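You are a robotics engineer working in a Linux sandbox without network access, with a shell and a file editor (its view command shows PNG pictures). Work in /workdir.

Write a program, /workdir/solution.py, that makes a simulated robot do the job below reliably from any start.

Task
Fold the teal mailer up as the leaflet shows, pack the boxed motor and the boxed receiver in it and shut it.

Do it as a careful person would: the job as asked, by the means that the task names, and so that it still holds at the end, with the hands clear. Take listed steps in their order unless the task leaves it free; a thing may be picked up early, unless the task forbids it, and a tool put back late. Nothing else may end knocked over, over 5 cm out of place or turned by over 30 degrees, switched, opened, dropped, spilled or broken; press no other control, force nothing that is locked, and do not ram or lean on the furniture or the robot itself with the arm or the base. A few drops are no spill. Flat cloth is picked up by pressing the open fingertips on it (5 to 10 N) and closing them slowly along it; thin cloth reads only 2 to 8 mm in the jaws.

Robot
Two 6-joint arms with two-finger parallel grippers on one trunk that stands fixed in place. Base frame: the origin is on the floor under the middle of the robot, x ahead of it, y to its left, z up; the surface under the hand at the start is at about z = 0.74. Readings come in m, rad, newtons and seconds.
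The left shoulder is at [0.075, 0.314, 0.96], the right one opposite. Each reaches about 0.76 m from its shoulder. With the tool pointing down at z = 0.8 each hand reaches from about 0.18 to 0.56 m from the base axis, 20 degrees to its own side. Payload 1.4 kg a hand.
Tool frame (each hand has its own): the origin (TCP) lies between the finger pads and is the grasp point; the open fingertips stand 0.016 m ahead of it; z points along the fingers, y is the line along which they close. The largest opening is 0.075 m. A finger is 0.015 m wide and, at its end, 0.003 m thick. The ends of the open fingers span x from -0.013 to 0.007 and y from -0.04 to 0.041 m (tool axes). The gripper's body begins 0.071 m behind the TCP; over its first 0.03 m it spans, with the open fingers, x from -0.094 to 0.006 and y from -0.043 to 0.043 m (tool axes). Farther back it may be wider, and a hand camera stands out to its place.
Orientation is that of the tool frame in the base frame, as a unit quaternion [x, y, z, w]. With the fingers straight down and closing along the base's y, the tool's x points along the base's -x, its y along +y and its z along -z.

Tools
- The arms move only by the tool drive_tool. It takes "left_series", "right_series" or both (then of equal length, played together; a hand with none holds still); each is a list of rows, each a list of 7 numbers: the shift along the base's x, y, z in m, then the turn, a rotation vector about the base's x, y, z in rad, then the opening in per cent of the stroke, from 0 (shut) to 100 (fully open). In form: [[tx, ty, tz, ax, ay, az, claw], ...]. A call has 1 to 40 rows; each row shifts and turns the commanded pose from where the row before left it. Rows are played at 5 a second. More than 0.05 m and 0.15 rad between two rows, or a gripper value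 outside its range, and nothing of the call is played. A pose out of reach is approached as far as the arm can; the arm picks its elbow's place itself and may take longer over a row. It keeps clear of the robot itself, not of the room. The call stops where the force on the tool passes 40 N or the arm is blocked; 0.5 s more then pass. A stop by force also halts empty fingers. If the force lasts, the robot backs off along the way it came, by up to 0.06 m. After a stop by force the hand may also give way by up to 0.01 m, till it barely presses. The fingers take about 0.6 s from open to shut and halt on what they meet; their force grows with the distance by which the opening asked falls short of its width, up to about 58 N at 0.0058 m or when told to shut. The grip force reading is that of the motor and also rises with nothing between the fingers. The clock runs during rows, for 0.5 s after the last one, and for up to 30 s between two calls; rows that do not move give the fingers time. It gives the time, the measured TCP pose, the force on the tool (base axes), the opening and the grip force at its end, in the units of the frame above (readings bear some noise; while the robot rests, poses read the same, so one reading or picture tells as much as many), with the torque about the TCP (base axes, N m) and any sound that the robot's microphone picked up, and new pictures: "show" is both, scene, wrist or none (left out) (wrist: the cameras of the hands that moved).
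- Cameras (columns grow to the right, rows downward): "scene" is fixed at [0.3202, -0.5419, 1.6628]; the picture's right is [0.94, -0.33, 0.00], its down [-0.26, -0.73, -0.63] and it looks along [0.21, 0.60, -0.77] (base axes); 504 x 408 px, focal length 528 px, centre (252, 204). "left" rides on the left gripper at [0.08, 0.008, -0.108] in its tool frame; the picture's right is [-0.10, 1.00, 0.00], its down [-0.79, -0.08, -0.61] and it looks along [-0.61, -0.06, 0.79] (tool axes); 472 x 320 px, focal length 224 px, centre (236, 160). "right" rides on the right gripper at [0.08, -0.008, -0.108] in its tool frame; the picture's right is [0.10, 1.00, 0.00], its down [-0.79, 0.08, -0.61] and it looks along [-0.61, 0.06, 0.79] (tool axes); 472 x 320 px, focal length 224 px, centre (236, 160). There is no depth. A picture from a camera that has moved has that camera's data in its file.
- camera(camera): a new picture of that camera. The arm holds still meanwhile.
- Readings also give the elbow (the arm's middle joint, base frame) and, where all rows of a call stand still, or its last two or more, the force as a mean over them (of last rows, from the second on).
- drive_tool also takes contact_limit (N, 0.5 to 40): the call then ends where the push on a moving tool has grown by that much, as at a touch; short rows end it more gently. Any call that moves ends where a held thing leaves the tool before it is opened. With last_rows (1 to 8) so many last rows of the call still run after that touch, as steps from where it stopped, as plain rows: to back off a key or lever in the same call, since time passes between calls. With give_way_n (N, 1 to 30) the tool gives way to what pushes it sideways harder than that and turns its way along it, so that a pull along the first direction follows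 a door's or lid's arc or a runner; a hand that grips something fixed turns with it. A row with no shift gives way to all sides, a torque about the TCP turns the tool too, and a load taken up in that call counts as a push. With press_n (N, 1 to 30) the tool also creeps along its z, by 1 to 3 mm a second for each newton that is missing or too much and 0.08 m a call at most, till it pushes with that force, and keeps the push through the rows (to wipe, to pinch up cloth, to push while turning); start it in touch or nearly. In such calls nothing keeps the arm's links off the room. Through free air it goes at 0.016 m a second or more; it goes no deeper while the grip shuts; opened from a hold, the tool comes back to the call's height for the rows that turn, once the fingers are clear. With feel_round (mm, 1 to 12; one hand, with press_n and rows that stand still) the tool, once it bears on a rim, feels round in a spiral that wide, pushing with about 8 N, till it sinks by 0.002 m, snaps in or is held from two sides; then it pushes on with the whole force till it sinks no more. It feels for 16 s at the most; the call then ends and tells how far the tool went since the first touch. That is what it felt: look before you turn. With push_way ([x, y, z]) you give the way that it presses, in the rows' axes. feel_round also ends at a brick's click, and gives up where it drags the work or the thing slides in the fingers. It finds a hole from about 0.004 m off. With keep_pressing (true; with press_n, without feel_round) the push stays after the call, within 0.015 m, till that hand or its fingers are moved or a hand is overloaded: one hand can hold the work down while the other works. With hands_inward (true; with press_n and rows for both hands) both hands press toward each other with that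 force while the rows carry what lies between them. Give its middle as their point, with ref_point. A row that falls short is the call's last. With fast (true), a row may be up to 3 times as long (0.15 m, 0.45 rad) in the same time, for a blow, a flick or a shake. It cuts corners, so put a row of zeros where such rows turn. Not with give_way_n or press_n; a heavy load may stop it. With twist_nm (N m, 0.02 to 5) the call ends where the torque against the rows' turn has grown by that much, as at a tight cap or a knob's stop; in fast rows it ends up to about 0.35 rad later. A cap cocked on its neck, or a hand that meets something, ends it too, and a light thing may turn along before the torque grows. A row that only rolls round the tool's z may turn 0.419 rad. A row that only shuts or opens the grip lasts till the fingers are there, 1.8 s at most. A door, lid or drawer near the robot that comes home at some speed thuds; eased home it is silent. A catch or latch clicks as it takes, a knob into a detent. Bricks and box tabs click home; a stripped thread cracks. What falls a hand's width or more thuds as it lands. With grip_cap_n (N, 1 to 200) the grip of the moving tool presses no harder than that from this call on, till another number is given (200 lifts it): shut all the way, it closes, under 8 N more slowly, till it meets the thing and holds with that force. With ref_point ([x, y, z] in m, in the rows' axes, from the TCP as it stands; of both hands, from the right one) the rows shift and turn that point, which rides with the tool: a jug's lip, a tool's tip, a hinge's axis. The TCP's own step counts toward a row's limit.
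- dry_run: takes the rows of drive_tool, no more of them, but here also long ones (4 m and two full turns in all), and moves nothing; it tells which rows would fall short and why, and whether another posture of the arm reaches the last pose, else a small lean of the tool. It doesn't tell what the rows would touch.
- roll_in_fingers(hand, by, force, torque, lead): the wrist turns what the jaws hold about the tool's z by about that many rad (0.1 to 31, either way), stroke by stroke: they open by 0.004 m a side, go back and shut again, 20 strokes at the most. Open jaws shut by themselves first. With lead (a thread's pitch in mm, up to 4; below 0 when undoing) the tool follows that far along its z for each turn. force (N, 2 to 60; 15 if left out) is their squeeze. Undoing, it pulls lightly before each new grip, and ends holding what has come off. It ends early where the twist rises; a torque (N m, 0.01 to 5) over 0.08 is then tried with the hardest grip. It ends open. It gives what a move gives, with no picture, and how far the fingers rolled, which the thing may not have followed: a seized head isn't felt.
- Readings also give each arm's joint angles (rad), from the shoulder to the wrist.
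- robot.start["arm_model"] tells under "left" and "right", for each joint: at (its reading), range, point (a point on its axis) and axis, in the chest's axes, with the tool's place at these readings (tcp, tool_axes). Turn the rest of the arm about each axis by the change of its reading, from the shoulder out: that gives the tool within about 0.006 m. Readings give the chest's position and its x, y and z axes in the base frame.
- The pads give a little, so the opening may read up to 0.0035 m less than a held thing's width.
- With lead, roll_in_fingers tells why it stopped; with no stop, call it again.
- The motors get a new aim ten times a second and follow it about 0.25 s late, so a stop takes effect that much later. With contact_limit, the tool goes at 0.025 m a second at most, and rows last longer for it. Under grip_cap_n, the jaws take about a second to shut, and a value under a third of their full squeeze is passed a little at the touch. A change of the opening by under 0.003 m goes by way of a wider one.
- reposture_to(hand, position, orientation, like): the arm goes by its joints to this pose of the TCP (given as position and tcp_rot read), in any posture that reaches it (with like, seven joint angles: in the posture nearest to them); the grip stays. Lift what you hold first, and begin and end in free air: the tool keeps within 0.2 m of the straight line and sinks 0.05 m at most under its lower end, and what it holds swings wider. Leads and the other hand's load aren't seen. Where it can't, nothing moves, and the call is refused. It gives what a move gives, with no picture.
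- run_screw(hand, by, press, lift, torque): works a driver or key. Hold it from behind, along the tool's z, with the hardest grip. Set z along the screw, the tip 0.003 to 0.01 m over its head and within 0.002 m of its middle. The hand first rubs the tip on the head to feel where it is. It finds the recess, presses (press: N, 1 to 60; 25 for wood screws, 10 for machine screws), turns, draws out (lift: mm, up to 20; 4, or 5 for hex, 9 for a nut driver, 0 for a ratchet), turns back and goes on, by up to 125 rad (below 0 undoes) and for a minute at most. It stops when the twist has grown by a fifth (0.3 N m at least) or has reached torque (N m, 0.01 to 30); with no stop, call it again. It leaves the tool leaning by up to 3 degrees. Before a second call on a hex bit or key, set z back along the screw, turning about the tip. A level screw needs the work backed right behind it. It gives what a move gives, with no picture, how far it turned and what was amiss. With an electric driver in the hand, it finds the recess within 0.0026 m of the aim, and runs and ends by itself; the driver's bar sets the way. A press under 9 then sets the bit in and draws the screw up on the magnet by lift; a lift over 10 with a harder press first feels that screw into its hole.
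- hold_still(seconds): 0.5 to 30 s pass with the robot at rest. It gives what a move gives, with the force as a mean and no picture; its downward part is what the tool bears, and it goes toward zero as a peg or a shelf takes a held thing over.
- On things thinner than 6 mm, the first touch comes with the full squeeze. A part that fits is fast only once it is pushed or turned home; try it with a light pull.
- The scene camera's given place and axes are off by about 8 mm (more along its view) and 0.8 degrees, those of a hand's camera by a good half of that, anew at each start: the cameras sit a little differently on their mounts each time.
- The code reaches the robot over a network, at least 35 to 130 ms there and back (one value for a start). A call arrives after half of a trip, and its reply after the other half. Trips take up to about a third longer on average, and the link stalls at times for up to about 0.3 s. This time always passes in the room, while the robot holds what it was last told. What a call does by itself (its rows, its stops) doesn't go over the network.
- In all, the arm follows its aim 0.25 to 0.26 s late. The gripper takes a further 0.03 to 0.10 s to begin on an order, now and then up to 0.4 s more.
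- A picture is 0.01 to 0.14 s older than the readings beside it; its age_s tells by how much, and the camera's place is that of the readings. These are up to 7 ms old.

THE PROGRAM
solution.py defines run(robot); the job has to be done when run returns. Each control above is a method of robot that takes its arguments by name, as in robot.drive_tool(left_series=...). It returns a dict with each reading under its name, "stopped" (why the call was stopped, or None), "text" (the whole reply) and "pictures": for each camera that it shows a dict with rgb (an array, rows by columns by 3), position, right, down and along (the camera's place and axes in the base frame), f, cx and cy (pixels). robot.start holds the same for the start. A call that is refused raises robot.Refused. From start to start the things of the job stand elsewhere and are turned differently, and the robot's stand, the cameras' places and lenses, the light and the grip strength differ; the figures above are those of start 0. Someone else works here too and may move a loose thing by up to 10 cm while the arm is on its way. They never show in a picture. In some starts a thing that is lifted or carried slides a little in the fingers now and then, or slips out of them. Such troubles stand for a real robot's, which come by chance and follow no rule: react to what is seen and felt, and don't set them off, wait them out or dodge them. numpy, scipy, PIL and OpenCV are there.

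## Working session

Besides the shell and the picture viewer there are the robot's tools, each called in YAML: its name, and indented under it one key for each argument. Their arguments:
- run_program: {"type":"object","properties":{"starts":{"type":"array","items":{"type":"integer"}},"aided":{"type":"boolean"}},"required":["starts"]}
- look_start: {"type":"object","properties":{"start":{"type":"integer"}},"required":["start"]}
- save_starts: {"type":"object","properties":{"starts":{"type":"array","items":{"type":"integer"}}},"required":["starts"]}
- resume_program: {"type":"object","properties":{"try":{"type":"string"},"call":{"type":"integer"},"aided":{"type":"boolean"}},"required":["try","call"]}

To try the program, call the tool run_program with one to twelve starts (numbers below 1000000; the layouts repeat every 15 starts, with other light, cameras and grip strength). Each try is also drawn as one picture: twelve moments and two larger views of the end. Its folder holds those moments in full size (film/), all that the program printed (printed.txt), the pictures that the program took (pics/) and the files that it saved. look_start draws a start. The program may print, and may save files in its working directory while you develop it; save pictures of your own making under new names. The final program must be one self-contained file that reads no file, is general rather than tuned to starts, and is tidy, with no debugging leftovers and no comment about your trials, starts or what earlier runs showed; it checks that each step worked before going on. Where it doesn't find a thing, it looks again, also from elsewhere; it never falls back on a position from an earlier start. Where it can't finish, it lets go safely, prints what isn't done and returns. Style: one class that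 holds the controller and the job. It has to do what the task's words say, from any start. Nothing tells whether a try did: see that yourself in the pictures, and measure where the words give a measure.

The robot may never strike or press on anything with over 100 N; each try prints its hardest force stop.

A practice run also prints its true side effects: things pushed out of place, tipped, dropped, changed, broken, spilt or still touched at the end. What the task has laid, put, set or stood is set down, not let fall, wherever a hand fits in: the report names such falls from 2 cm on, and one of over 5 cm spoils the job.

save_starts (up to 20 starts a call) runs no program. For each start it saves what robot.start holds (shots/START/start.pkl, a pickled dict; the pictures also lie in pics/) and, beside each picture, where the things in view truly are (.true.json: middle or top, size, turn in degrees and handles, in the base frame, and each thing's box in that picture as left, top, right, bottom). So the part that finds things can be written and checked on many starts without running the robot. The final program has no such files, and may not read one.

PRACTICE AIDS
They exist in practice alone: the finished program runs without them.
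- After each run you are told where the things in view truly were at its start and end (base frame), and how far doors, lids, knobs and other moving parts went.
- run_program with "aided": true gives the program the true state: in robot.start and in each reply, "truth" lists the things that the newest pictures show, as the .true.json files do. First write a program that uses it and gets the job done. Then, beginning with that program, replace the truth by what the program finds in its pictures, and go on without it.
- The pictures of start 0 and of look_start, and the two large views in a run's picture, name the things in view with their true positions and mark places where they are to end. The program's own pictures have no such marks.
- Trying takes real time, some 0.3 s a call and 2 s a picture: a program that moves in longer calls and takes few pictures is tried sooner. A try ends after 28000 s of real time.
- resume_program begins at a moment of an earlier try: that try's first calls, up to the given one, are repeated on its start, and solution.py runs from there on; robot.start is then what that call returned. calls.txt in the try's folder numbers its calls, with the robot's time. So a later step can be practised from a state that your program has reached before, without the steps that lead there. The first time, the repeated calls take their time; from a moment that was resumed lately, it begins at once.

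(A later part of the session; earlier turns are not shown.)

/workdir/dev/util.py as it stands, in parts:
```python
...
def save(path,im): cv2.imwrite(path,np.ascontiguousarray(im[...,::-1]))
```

run_program:
  starts: [331,332,333,334]

```text
start 331: the program ran to its end; ended at 1021 s after 471 calls; force stops 0; side effects: none; picture: runs/128_start331/film.png
truly, at the start (base frame, m): teal mailer middle [0.394, -0.004, 0.741], turned -110.0 degrees; boxed motor middle [0.531, 0.111, 0.75], turned 156.0 degrees; teal mailer inside top [0.398, -0.006, 0.743], turned -110.0 degrees; boxed receiver middle [0.397, -0.266, 0.748], turned -132.0 degrees; teal mailer right inner wall middle [0.335, -0.169, 0.741], turned to -0.0 degrees (shut 90.0, open 0.0); teal mailer right wall top middle [0.346, -0.14, 0.741], turned to -0.0 degrees (shut 90.0, open 0.0); teal mailer right outer wall middle [0.356, -0.11, 0.741], turned to -0.0 degrees (shut 90.0, open 0.0); teal mailer right back ear middle [0.428, -0.122, 0.741], turned to 0.0 degrees (shut 90.0, open 0.0); pink drone battery middle [0.32, 0.42, 0.753], turned -93.0 degrees; stubby aerial middle [0.318, 0.51, 0.761], turned -90.0 degrees; teal mailer right front ear middle [0.294, -0.074, 0.741], turned to -0.0 degrees (shut 90.0, open 0.0); teal mailer right lid wing middle [0.498, -0.14, 0.741], turned to 0.0 degrees (shut 90.0, open 0.0); purple thumb nut middle [0.318, 0.563, 0.748], turned -90.0 degrees; teal mailer back wall middle [0.463, -0.029, 0.741], turned to -0.0 degrees (shut 90.0, open 0.0); teal mailer front wall middle [0.326, 0.02, 0.741], turned to 0.0 degrees (shut 90.0, open 0.0); yellow push-on propeller middle [0.448, 0.408, 0.748], turned -39.0 degrees
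truly, at the end (base frame, m): teal mailer right wall top middle [0.425, -0.092, 0.799], turned to 87.6 degrees (shut 90.0, open 0.0); teal mailer left wall top middle [0.396, 0.065, 0.799], turned to 88.0 degrees (shut 90.0, open 0.0); teal mailer right outer wall middle [0.426, -0.096, 0.77], turned to 89.5 degrees (shut 90.0, open 0.0); teal mailer left lid wing middle [0.402, 0.057, 0.776], turned to 91.9 degrees (shut 90.0, open 0.0); teal mailer right lid wing middle [0.428, -0.083, 0.776], turned to 92.9 degrees (shut 90.0, open 0.0); teal mailer right inner wall middle [0.424, -0.089, 0.771], turned to 91.7 degrees (shut 90.0, open 0.0); teal mailer left outer wall middle [0.396, 0.069, 0.77], turned to 89.5 degrees (shut 90.0, open 0.0); teal mailer left inner wall middle [0.397, 0.062, 0.771], turned to 91.3 degrees (shut 90.0, open 0.0); teal mailer lid middle [0.413, -0.013, 0.796], turned to 94.2 degrees (shut 90.0, open 0.0); teal mailer back wall middle [0.455, -0.005, 0.77], turned to 88.9 degrees (shut 90.0, open 0.0); teal mailer front wall middle [0.367, -0.021, 0.77], turned to 91.2 degrees (shut 90.0, open 0.0); yellow push-on propeller middle [0.448, 0.408, 0.748], turned -39.0 degrees; yellow push-on propeller middle [0.574, 0.412, 0.748], turned -8.0 degrees; leaflet middle [0.763, -0.016, 0.873], turned -98.0 degrees; pink drone battery middle [0.32, 0.42, 0.753], turned -93.0 degrees; red thumb nut middle [0.316, -0.503, 0.747], turned -90.0 degrees
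truly, parts that move: teal mailer right inner wall turns from 90 (shut) to 0 (open) degrees: -0 at the start, -0 to 109.9 on the way, 91.7 at the end; teal mailer right wall top turns from 90 (shut) to 0 (open) degrees: -0 at the start, -0 to 90.2 on the way, 87.6 at the end; teal mailer right outer wall turns from 90 (shut) to 0 (open) degrees: -0 at the start, -0.1 to 90.4 on the way, 89.5 at the end; teal mailer right back ear turns from 90 (shut) to 0 (open) degrees: 0 at the start, 0 to 143.9 on the way, 89.3 at the end; teal mailer right front ear turns from 90 (shut) to 0 (open) degrees: -0 at the start, -7.6 to 159.6 on the way, 89.4 at the end; teal mailer right lid wing turns from 90 (shut) to 0 (open) degrees: 0 at the start, 0 to 155.8 on the way, 92.9 at the end; teal mailer back wall turns from 90 (shut) to 0 (open) degrees: -0 at the start, -0.1 to 98.9 on the way, 88.9 at the end; teal mailer front wall turns from 90 (shut) to 0 (open) degrees: 0 at the start, 0 to 138.5 on the way, 91.2 at the end
The mailer is folded, packed and shut.

start 332: the program ran to its end; ended at 997 s after 468 calls; force stops 0; side effects: none; picture: runs/128_start332/film.png
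truly, at the start (base frame, m): teal mailer middle [0.474, 0.051, 0.741], turned -51.0 degrees; boxed motor middle [0.395, 0.311, 0.75], turned 159.0 degrees; teal mailer inside top [0.477, 0.054, 0.743], turned -51.0 degrees; boxed receiver middle [0.536, -0.211, 0.748], turned 97.0 degrees; brass spacer block middle [0.416, -0.485, 0.746], turned -87.0 degrees; guard post middle [0.49, -0.455, 0.784], turned -90.0 degrees; red thumb nut middle [0.416, -0.405, 0.747], turned -90.0 degrees; guard post middle [0.49, -0.41, 0.784], turned -90.0 degrees; red thumb nut middle [0.416, -0.353, 0.747], turned -90.0 degrees; load cell middle [0.416, -0.646, 0.753], turned -90.0 degrees; teal mailer left inner wall middle [0.364, 0.187, 0.741], turned to -0.0 degrees (shut 90.0, open 0.0); teal mailer left wall top middle [0.384, 0.163, 0.741], turned to -0.0 degrees (shut 90.0, open 0.0); teal mailer left outer wall middle [0.404, 0.138, 0.741], turned to -0.0 degrees (shut 90.0, open 0.0); teal mailer left front ear middle [0.356, 0.083, 0.741], turned to -0.0 degrees (shut 90.0, open 0.0); teal mailer left back ear middle [0.467, 0.173, 0.741], turned to 0.0 degrees (shut 90.0, open 0.0); teal mailer left lid wing middle [0.528, 0.214, 0.741], turned to 0.0 degrees (shut 90.0, open 0.0)
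truly, at the end (base frame, m): teal mailer right wall top middle [0.422, -0.08, 0.799], turned to 88.1 degrees (shut 90.0, open 0.0); teal mailer left wall top middle [0.399, 0.079, 0.799], turned to 89.0 degrees (shut 90.0, open 0.0); teal mailer right outer wall middle [0.422, -0.083, 0.77], turned to 89.5 degrees (shut 90.0, open 0.0); teal mailer right lid wing middle [0.424, -0.07, 0.776], turned to 92.2 degrees (shut 90.0, open 0.0); teal mailer right inner wall middle [0.421, -0.076, 0.771], turned to 91.2 degrees (shut 90.0, open 0.0); teal mailer left lid wing middle [0.404, 0.071, 0.776], turned to 91.1 degrees (shut 90.0, open 0.0); teal mailer left outer wall middle [0.399, 0.082, 0.77], turned to 89.5 degrees (shut 90.0, open 0.0); teal mailer left inner wall middle [0.4, 0.075, 0.771], turned to 90.3 degrees (shut 90.0, open 0.0); teal mailer lid middle [0.413, 0.0, 0.796], turned to 93.4 degrees (shut 90.0, open 0.0); teal mailer back wall middle [0.455, 0.006, 0.77], turned to 89.2 degrees (shut 90.0, open 0.0); teal mailer front wall middle [0.367, -0.007, 0.77], turned to 91.3 degrees (shut 90.0, open 0.0); guard post middle [0.49, -0.365, 0.784], turned -90.0 degrees; red thumb nut middle [0.416, -0.353, 0.747], turned -90.0 degrees; guard post middle [0.49, -0.41, 0.784], turned -90.0 degrees; red thumb nut middle [0.416, -0.405, 0.747], turned -90.0 degrees; guard post middle [0.49, -0.455, 0.784], turned -90.0 degrees
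truly, parts that move: teal mailer left inner wall turns from 90 (shut) to 0 (open) degrees: -0 at the start, -0 to 105.3 on the way, 90.3 at the end; teal mailer left wall top turns from 90 (shut) to 0 (open) degrees: -0 at the start, -0 to 90.6 on the way, 89 at the end; teal mailer left outer wall turns from 90 (shut) to 0 (open) degrees: -0 at the start, -0 to 91.7 on the way, 89.5 at the end; teal mailer left front ear turns from 90 (shut) to 0 (open) degrees: -0 at the start, -5.9 to 161.8 on the way, 89.4 at the end; teal mailer left back ear turns from 90 (shut) to 0 (open) degrees: 0 at the start, 0 to 154.3 on the way, 89.3 at the end; teal mailer left lid wing turns from 90 (shut) to 0 (open) degrees: 0 at the start, 0 to 156.6 on the way, 91.1 at the end; teal mailer right front ear turns from 90 (shut) to 0 (open) degrees: -0 at the start, -5.9 to 158.3 on the way, 89.4 at the end; teal mailer front wall turns from 90 (shut) to 0 (open) degrees: 0 at the start, 0 to 137.6 on the way, 91.3 at the end
The mailer is folded, packed and shut.

start 333: the program ran to its end; ended at 1047 s after 469 calls; force stops 0; side effects: none; picture: runs/128_start333/film.png
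truly, at the start (base frame, m): teal mailer middle [0.452, -0.034, 0.741], turned -96.0 degrees; boxed motor middle [0.39, 0.242, 0.75], turned 45.0 degrees; teal mailer inside top [0.456, -0.034, 0.743], turned -96.0 degrees; boxed receiver middle [0.404, -0.3, 0.748], turned 23.0 degrees; teal mailer right front ear middle [0.371, -0.125, 0.741], turned to -0.0 degrees (shut 90.0, open 0.0); teal mailer right inner wall middle [0.434, -0.208, 0.741], turned to -0.0 degrees (shut 90.0, open 0.0); teal mailer right wall top middle [0.437, -0.177, 0.741], turned to -0.0 degrees (shut 90.0, open 0.0); teal mailer right outer wall middle [0.441, -0.145, 0.741], turned to -0.0 degrees (shut 90.0, open 0.0); stubby aerial middle [0.368, 0.51, 0.761], turned -90.0 degrees; pink drone battery middle [0.37, 0.42, 0.753], turned -93.0 degrees; purple thumb nut middle [0.368, 0.563, 0.748], turned -90.0 degrees; teal mailer front wall middle [0.379, -0.026, 0.741], turned to 0.0 degrees (shut 90.0, open 0.0); teal mailer right back ear middle [0.513, -0.139, 0.741], turned to 0.0 degrees (shut 90.0, open 0.0); yellow push-on propeller middle [0.498, 0.408, 0.748], turned -39.0 degrees; teal mailer back wall middle [0.524, -0.041, 0.741], turned to -0.0 degrees (shut 90.0, open 0.0); teal mailer right lid wing middle [0.586, -0.14, 0.741], turned to 0.0 degrees (shut 90.0, open 0.0)
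truly, at the end (base frame, m): teal mailer right wall top middle [0.427, -0.08, 0.799], turned to 86.7 degrees (shut 90.0, open 0.0); teal mailer left wall top middle [0.41, 0.079, 0.799], turned to 88.0 degrees (shut 90.0, open 0.0); teal mailer right outer wall middle [0.427, -0.083, 0.77], turned to 89.5 degrees (shut 90.0, open 0.0); teal mailer right inner wall middle [0.426, -0.076, 0.771], turned to 92.6 degrees (shut 90.0, open 0.0); teal mailer left lid wing middle [0.415, 0.072, 0.776], turned to 88.9 degrees (shut 90.0, open 0.0); teal mailer left outer wall middle [0.409, 0.083, 0.77], turned to 89.5 degrees (shut 90.0, open 0.0); teal mailer left inner wall middle [0.41, 0.076, 0.771], turned to 91.3 degrees (shut 90.0, open 0.0); teal mailer lid middle [0.421, 0.0, 0.796], turned to 94.1 degrees (shut 90.0, open 0.0); teal mailer back wall middle [0.463, 0.004, 0.77], turned to 89.0 degrees (shut 90.0, open 0.0); teal mailer front wall middle [0.375, -0.005, 0.77], turned to 91.3 degrees (shut 90.0, open 0.0); leaflet middle [0.787, -0.122, 0.873], turned -95.0 degrees; pink drone battery middle [0.37, 0.42, 0.753], turned -93.0 degrees; guard post middle [0.44, -0.515, 0.784], turned -90.0 degrees; stubby aerial middle [0.368, 0.51, 0.761], turned -90.0 degrees; red thumb nut middle [0.366, -0.503, 0.747], turned -90.0 degrees; guard post middle [0.44, -0.56, 0.784], turned -90.0 degrees
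truly, parts that move: teal mailer right front ear turns from 90 (shut) to 0 (open) degrees: -0 at the start, -5.7 to 161.3 on the way, 89.4 at the end; teal mailer right inner wall turns from 90 (shut) to 0 (open) degrees: -0 at the start, -0 to 109.4 on the way, 92.6 at the end; teal mailer right wall top turns from 90 (shut) to 0 (open) degrees: -0 at the start, -0 to 90.4 on the way, 86.7 at the end; teal mailer right outer wall turns from 90 (shut) to 0 (open) degrees: -0 at the start, -0.1 to 90.5 on the way, 89.5 at the end; teal mailer front wall turns from 90 (shut) to 0 (open) degrees: 0 at the start, 0 to 137.5 on the way, 91.3 at the end; teal mailer right back ear turns from 90 (shut) to 0 (open) degrees: 0 at the start, -0.1 to 143.9 on the way, 89.3 at the end; teal mailer back wall turns from 90 (shut) to 0 (open) degrees: -0 at the start, -0 to 99.3 on the way, 89 at the end; teal mailer right lid wing turns from 90 (shut) to 0 (open) degrees: 0 at the start, 0 to 148.6 on the way, 88.9 at the end
The mailer is folded, packed and shut.

start 334: the program ran to its end; ended at 1107 s after 488 calls; force stops 0; side effects: none; picture: runs/128_start334/film.png
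truly, at the start (base frame, m): teal mailer middle [0.492, -0.094, 0.741], turned -33.0 degrees; boxed motor middle [0.445, 0.208, 0.75], turned -13.0 degrees; teal mailer inside top [0.494, -0.091, 0.743], turned -33.0 degrees; boxed receiver middle [0.5, -0.455, 0.748], turned -90.0 degrees; teal mailer left inner wall middle [0.346, 0.002, 0.741], turned to -0.0 degrees (shut 90.0, open 0.0); teal mailer left wall top middle [0.372, -0.015, 0.741], turned to -0.0 degrees (shut 90.0, open 0.0); teal mailer left outer wall middle [0.398, -0.032, 0.741], turned to -0.0 degrees (shut 90.0, open 0.0); teal mailer left front ear middle [0.37, -0.099, 0.741], turned to -0.0 degrees (shut 90.0, open 0.0); teal mailer left back ear middle [0.449, 0.02, 0.741], turned to 0.0 degrees (shut 90.0, open 0.0); teal mailer left lid wing middle [0.494, 0.077, 0.741], turned to 0.0 degrees (shut 90.0, open 0.0); red thumb nut middle [0.366, -0.553, 0.747], turned -90.0 degrees; red thumb nut middle [0.366, -0.605, 0.747], turned -90.0 degrees; guard post middle [0.44, -0.565, 0.784], turned -90.0 degrees; teal mailer front wall middle [0.452, -0.155, 0.741], turned to 0.0 degrees (shut 90.0, open 0.0); teal mailer back wall middle [0.532, -0.033, 0.741], turned to -0.0 degrees (shut 90.0, open 0.0); guard post middle [0.44, -0.655, 0.784], turned -90.0 degrees
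truly, at the end (base frame, m): teal mailer right wall top middle [0.425, -0.082, 0.799], turned to 85.2 degrees (shut 90.0, open 0.0); teal mailer left wall top middle [0.402, 0.077, 0.799], turned to 87.4 degrees (shut 90.0, open 0.0); teal mailer right outer wall middle [0.425, -0.085, 0.77], turned to 89.5 degrees (shut 90.0, open 0.0); teal mailer right inner wall middle [0.424, -0.078, 0.771], turned to 94.1 degrees (shut 90.0, open 0.0); teal mailer left lid wing middle [0.408, 0.07, 0.776], turned to 89.4 degrees (shut 90.0, open 0.0); teal mailer left outer wall middle [0.401, 0.08, 0.77], turned to 89.5 degrees (shut 90.0, open 0.0); teal mailer left inner wall middle [0.402, 0.073, 0.771], turned to 91.9 degrees (shut 90.0, open 0.0); teal mailer lid middle [0.417, -0.002, 0.796], turned to 95.3 degrees (shut 90.0, open 0.0); teal mailer back wall middle [0.458, 0.004, 0.77], turned to 87.8 degrees (shut 90.0, open 0.0); teal mailer front wall middle [0.37, -0.009, 0.77], turned to 91.2 degrees (shut 90.0, open 0.0); yellow push-on propeller middle [0.498, 0.358, 0.748], turned -39.0 degrees; pink drone battery middle [0.37, 0.37, 0.753], turned -93.0 degrees; stubby aerial middle [0.368, 0.46, 0.761], turned -90.0 degrees; leaflet middle [0.837, -0.11, 0.873], turned -90.0 degrees; red push-on propeller middle [0.498, 0.483, 0.748], turned -70.0 degrees; guard post middle [0.44, -0.565, 0.784], turned -90.0 degrees
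truly, parts that move: teal mailer left inner wall turns from 90 (shut) to 0 (open) degrees: -0 at the start, -0 to 107.5 on the way, 91.9 at the end; teal mailer left wall top turns from 90 (shut) to 0 (open) degrees: -0 at the start, -0 to 88.9 on the way, 87.4 at the end; teal mailer left outer wall turns from 90 (shut) to 0 (open) degrees: -0 at the start, -0 to 90.9 on the way, 89.5 at the end; teal mailer left front ear turns from 90 (shut) to 0 (open) degrees: -0 at the start, -4.1 to 153 on the way, 89.4 at the end; teal mailer left back ear turns from 90 (shut) to 0 (open) degrees: 0 at the start, 0 to 144.8 on the way, 89.3 at the end; teal mailer left lid wing turns from 90 (shut) to 0 (open) degrees: 0 at the start, 0 to 150.7 on the way, 89.4 at the end; teal mailer front wall turns from 90 (shut) to 0 (open) degrees: 0 at the start, 0 to 136.7 on the way, 91.2 at the end; teal mailer back wall turns from 90 (shut) to 0 (open) degrees: -0 at the start, -0 to 99 on the way, 87.8 at the end
The mailer is folded, packed and shut.
```

```bash
cd /workdir; cmp solution.py dev/final_127.py; python3 - <<'E'
from PIL import Image,ImageDraw
import glob
ds=sorted(glob.glob('runs/12[78]_start3*'))
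im=Image.new('RGB',(1600,250*5))
for i,d in enumerate(ds):
    c=Image.open(d+'/film.png').crop((0,600,1280,1000)).resize((800,250));ImageDraw.Draw(c).text((4,4),d[-3:]);im.paste(c,(800*(i%2),250*(i//2)))
im.save('/tmp/t/ends.png')
ps=sorted(glob.glob('runs/127_start325/pics/*.png'))[-20:]
im=Image.new('RGB',(378*4,256*5))
for i,p in enumerate(ps):
    c=Image.open(p).resize((378,256));ImageDraw.Draw(c).text((4,4),p.split('/')[-1],fill=(255,0,0));im.paste(c,(378*(i%4),256*(i//4)))
im.save('/tmp/t/m325.png')
E
```

```text
(no output)
```

View /tmp/t/ends.png

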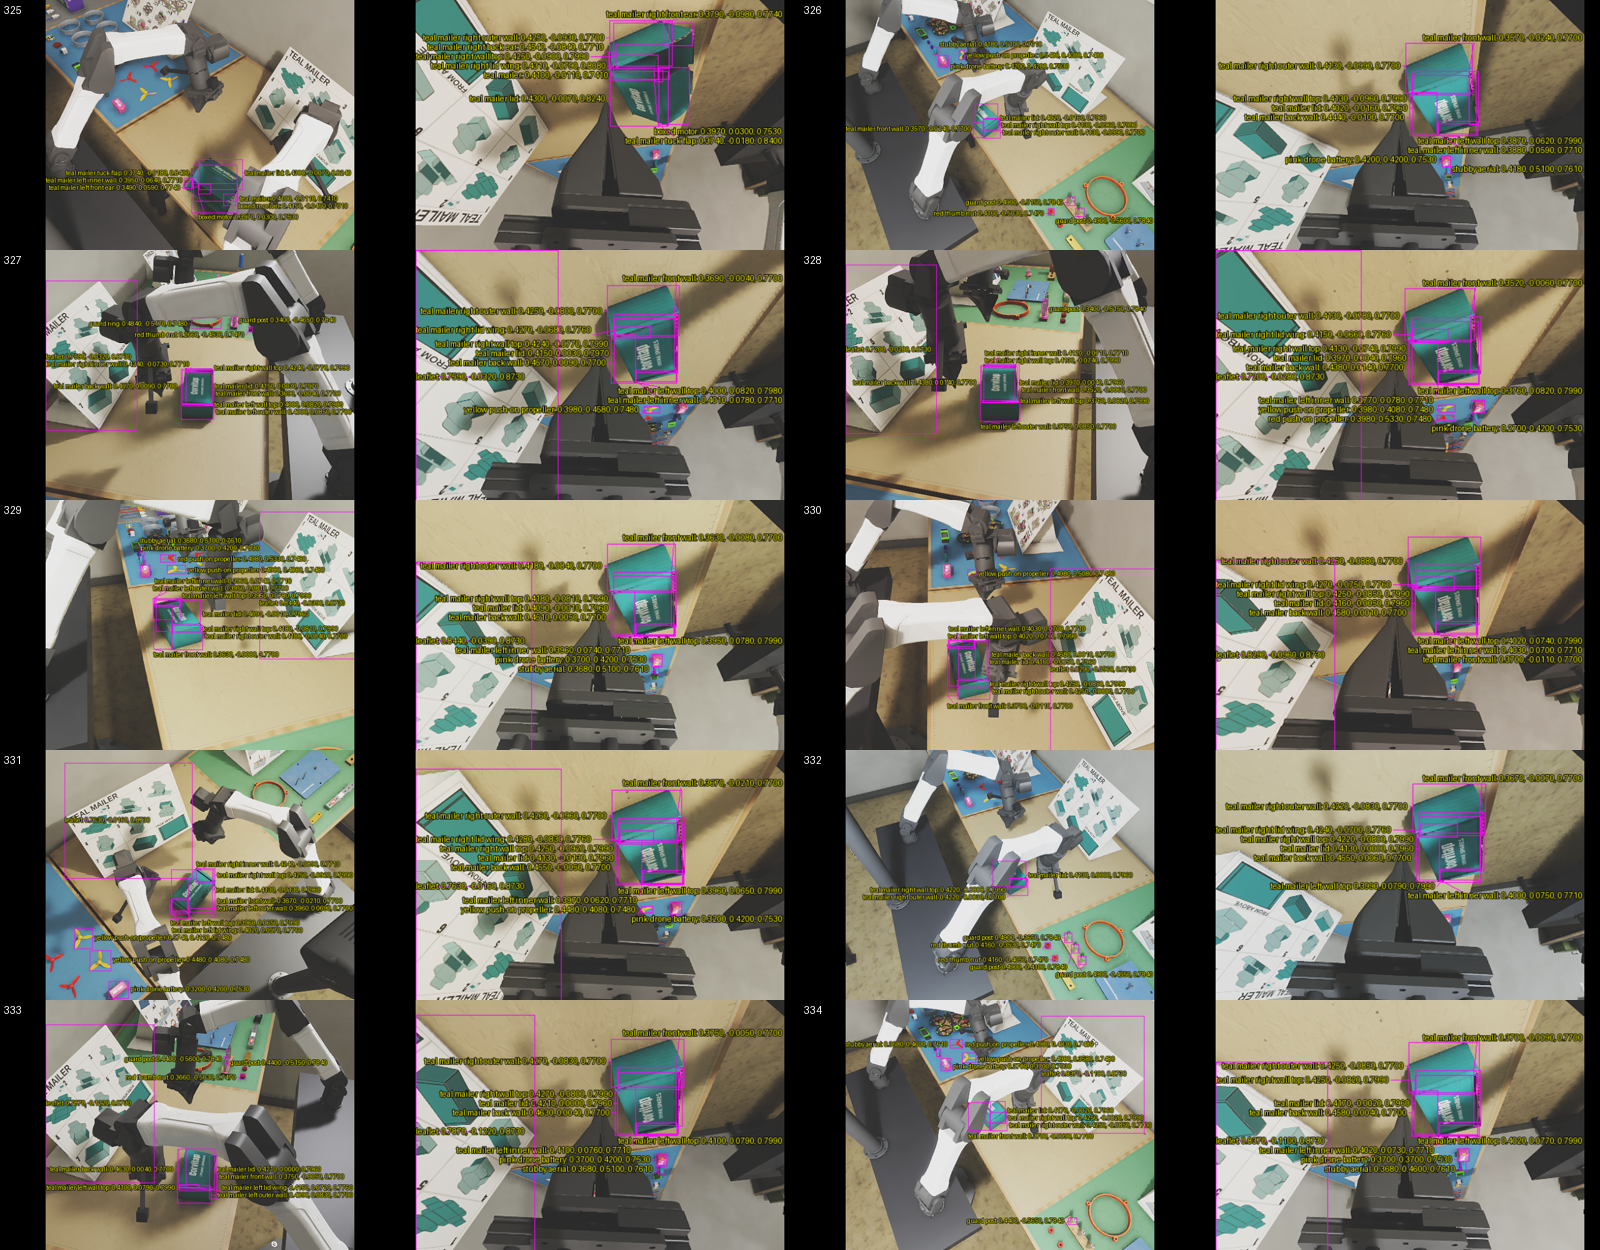

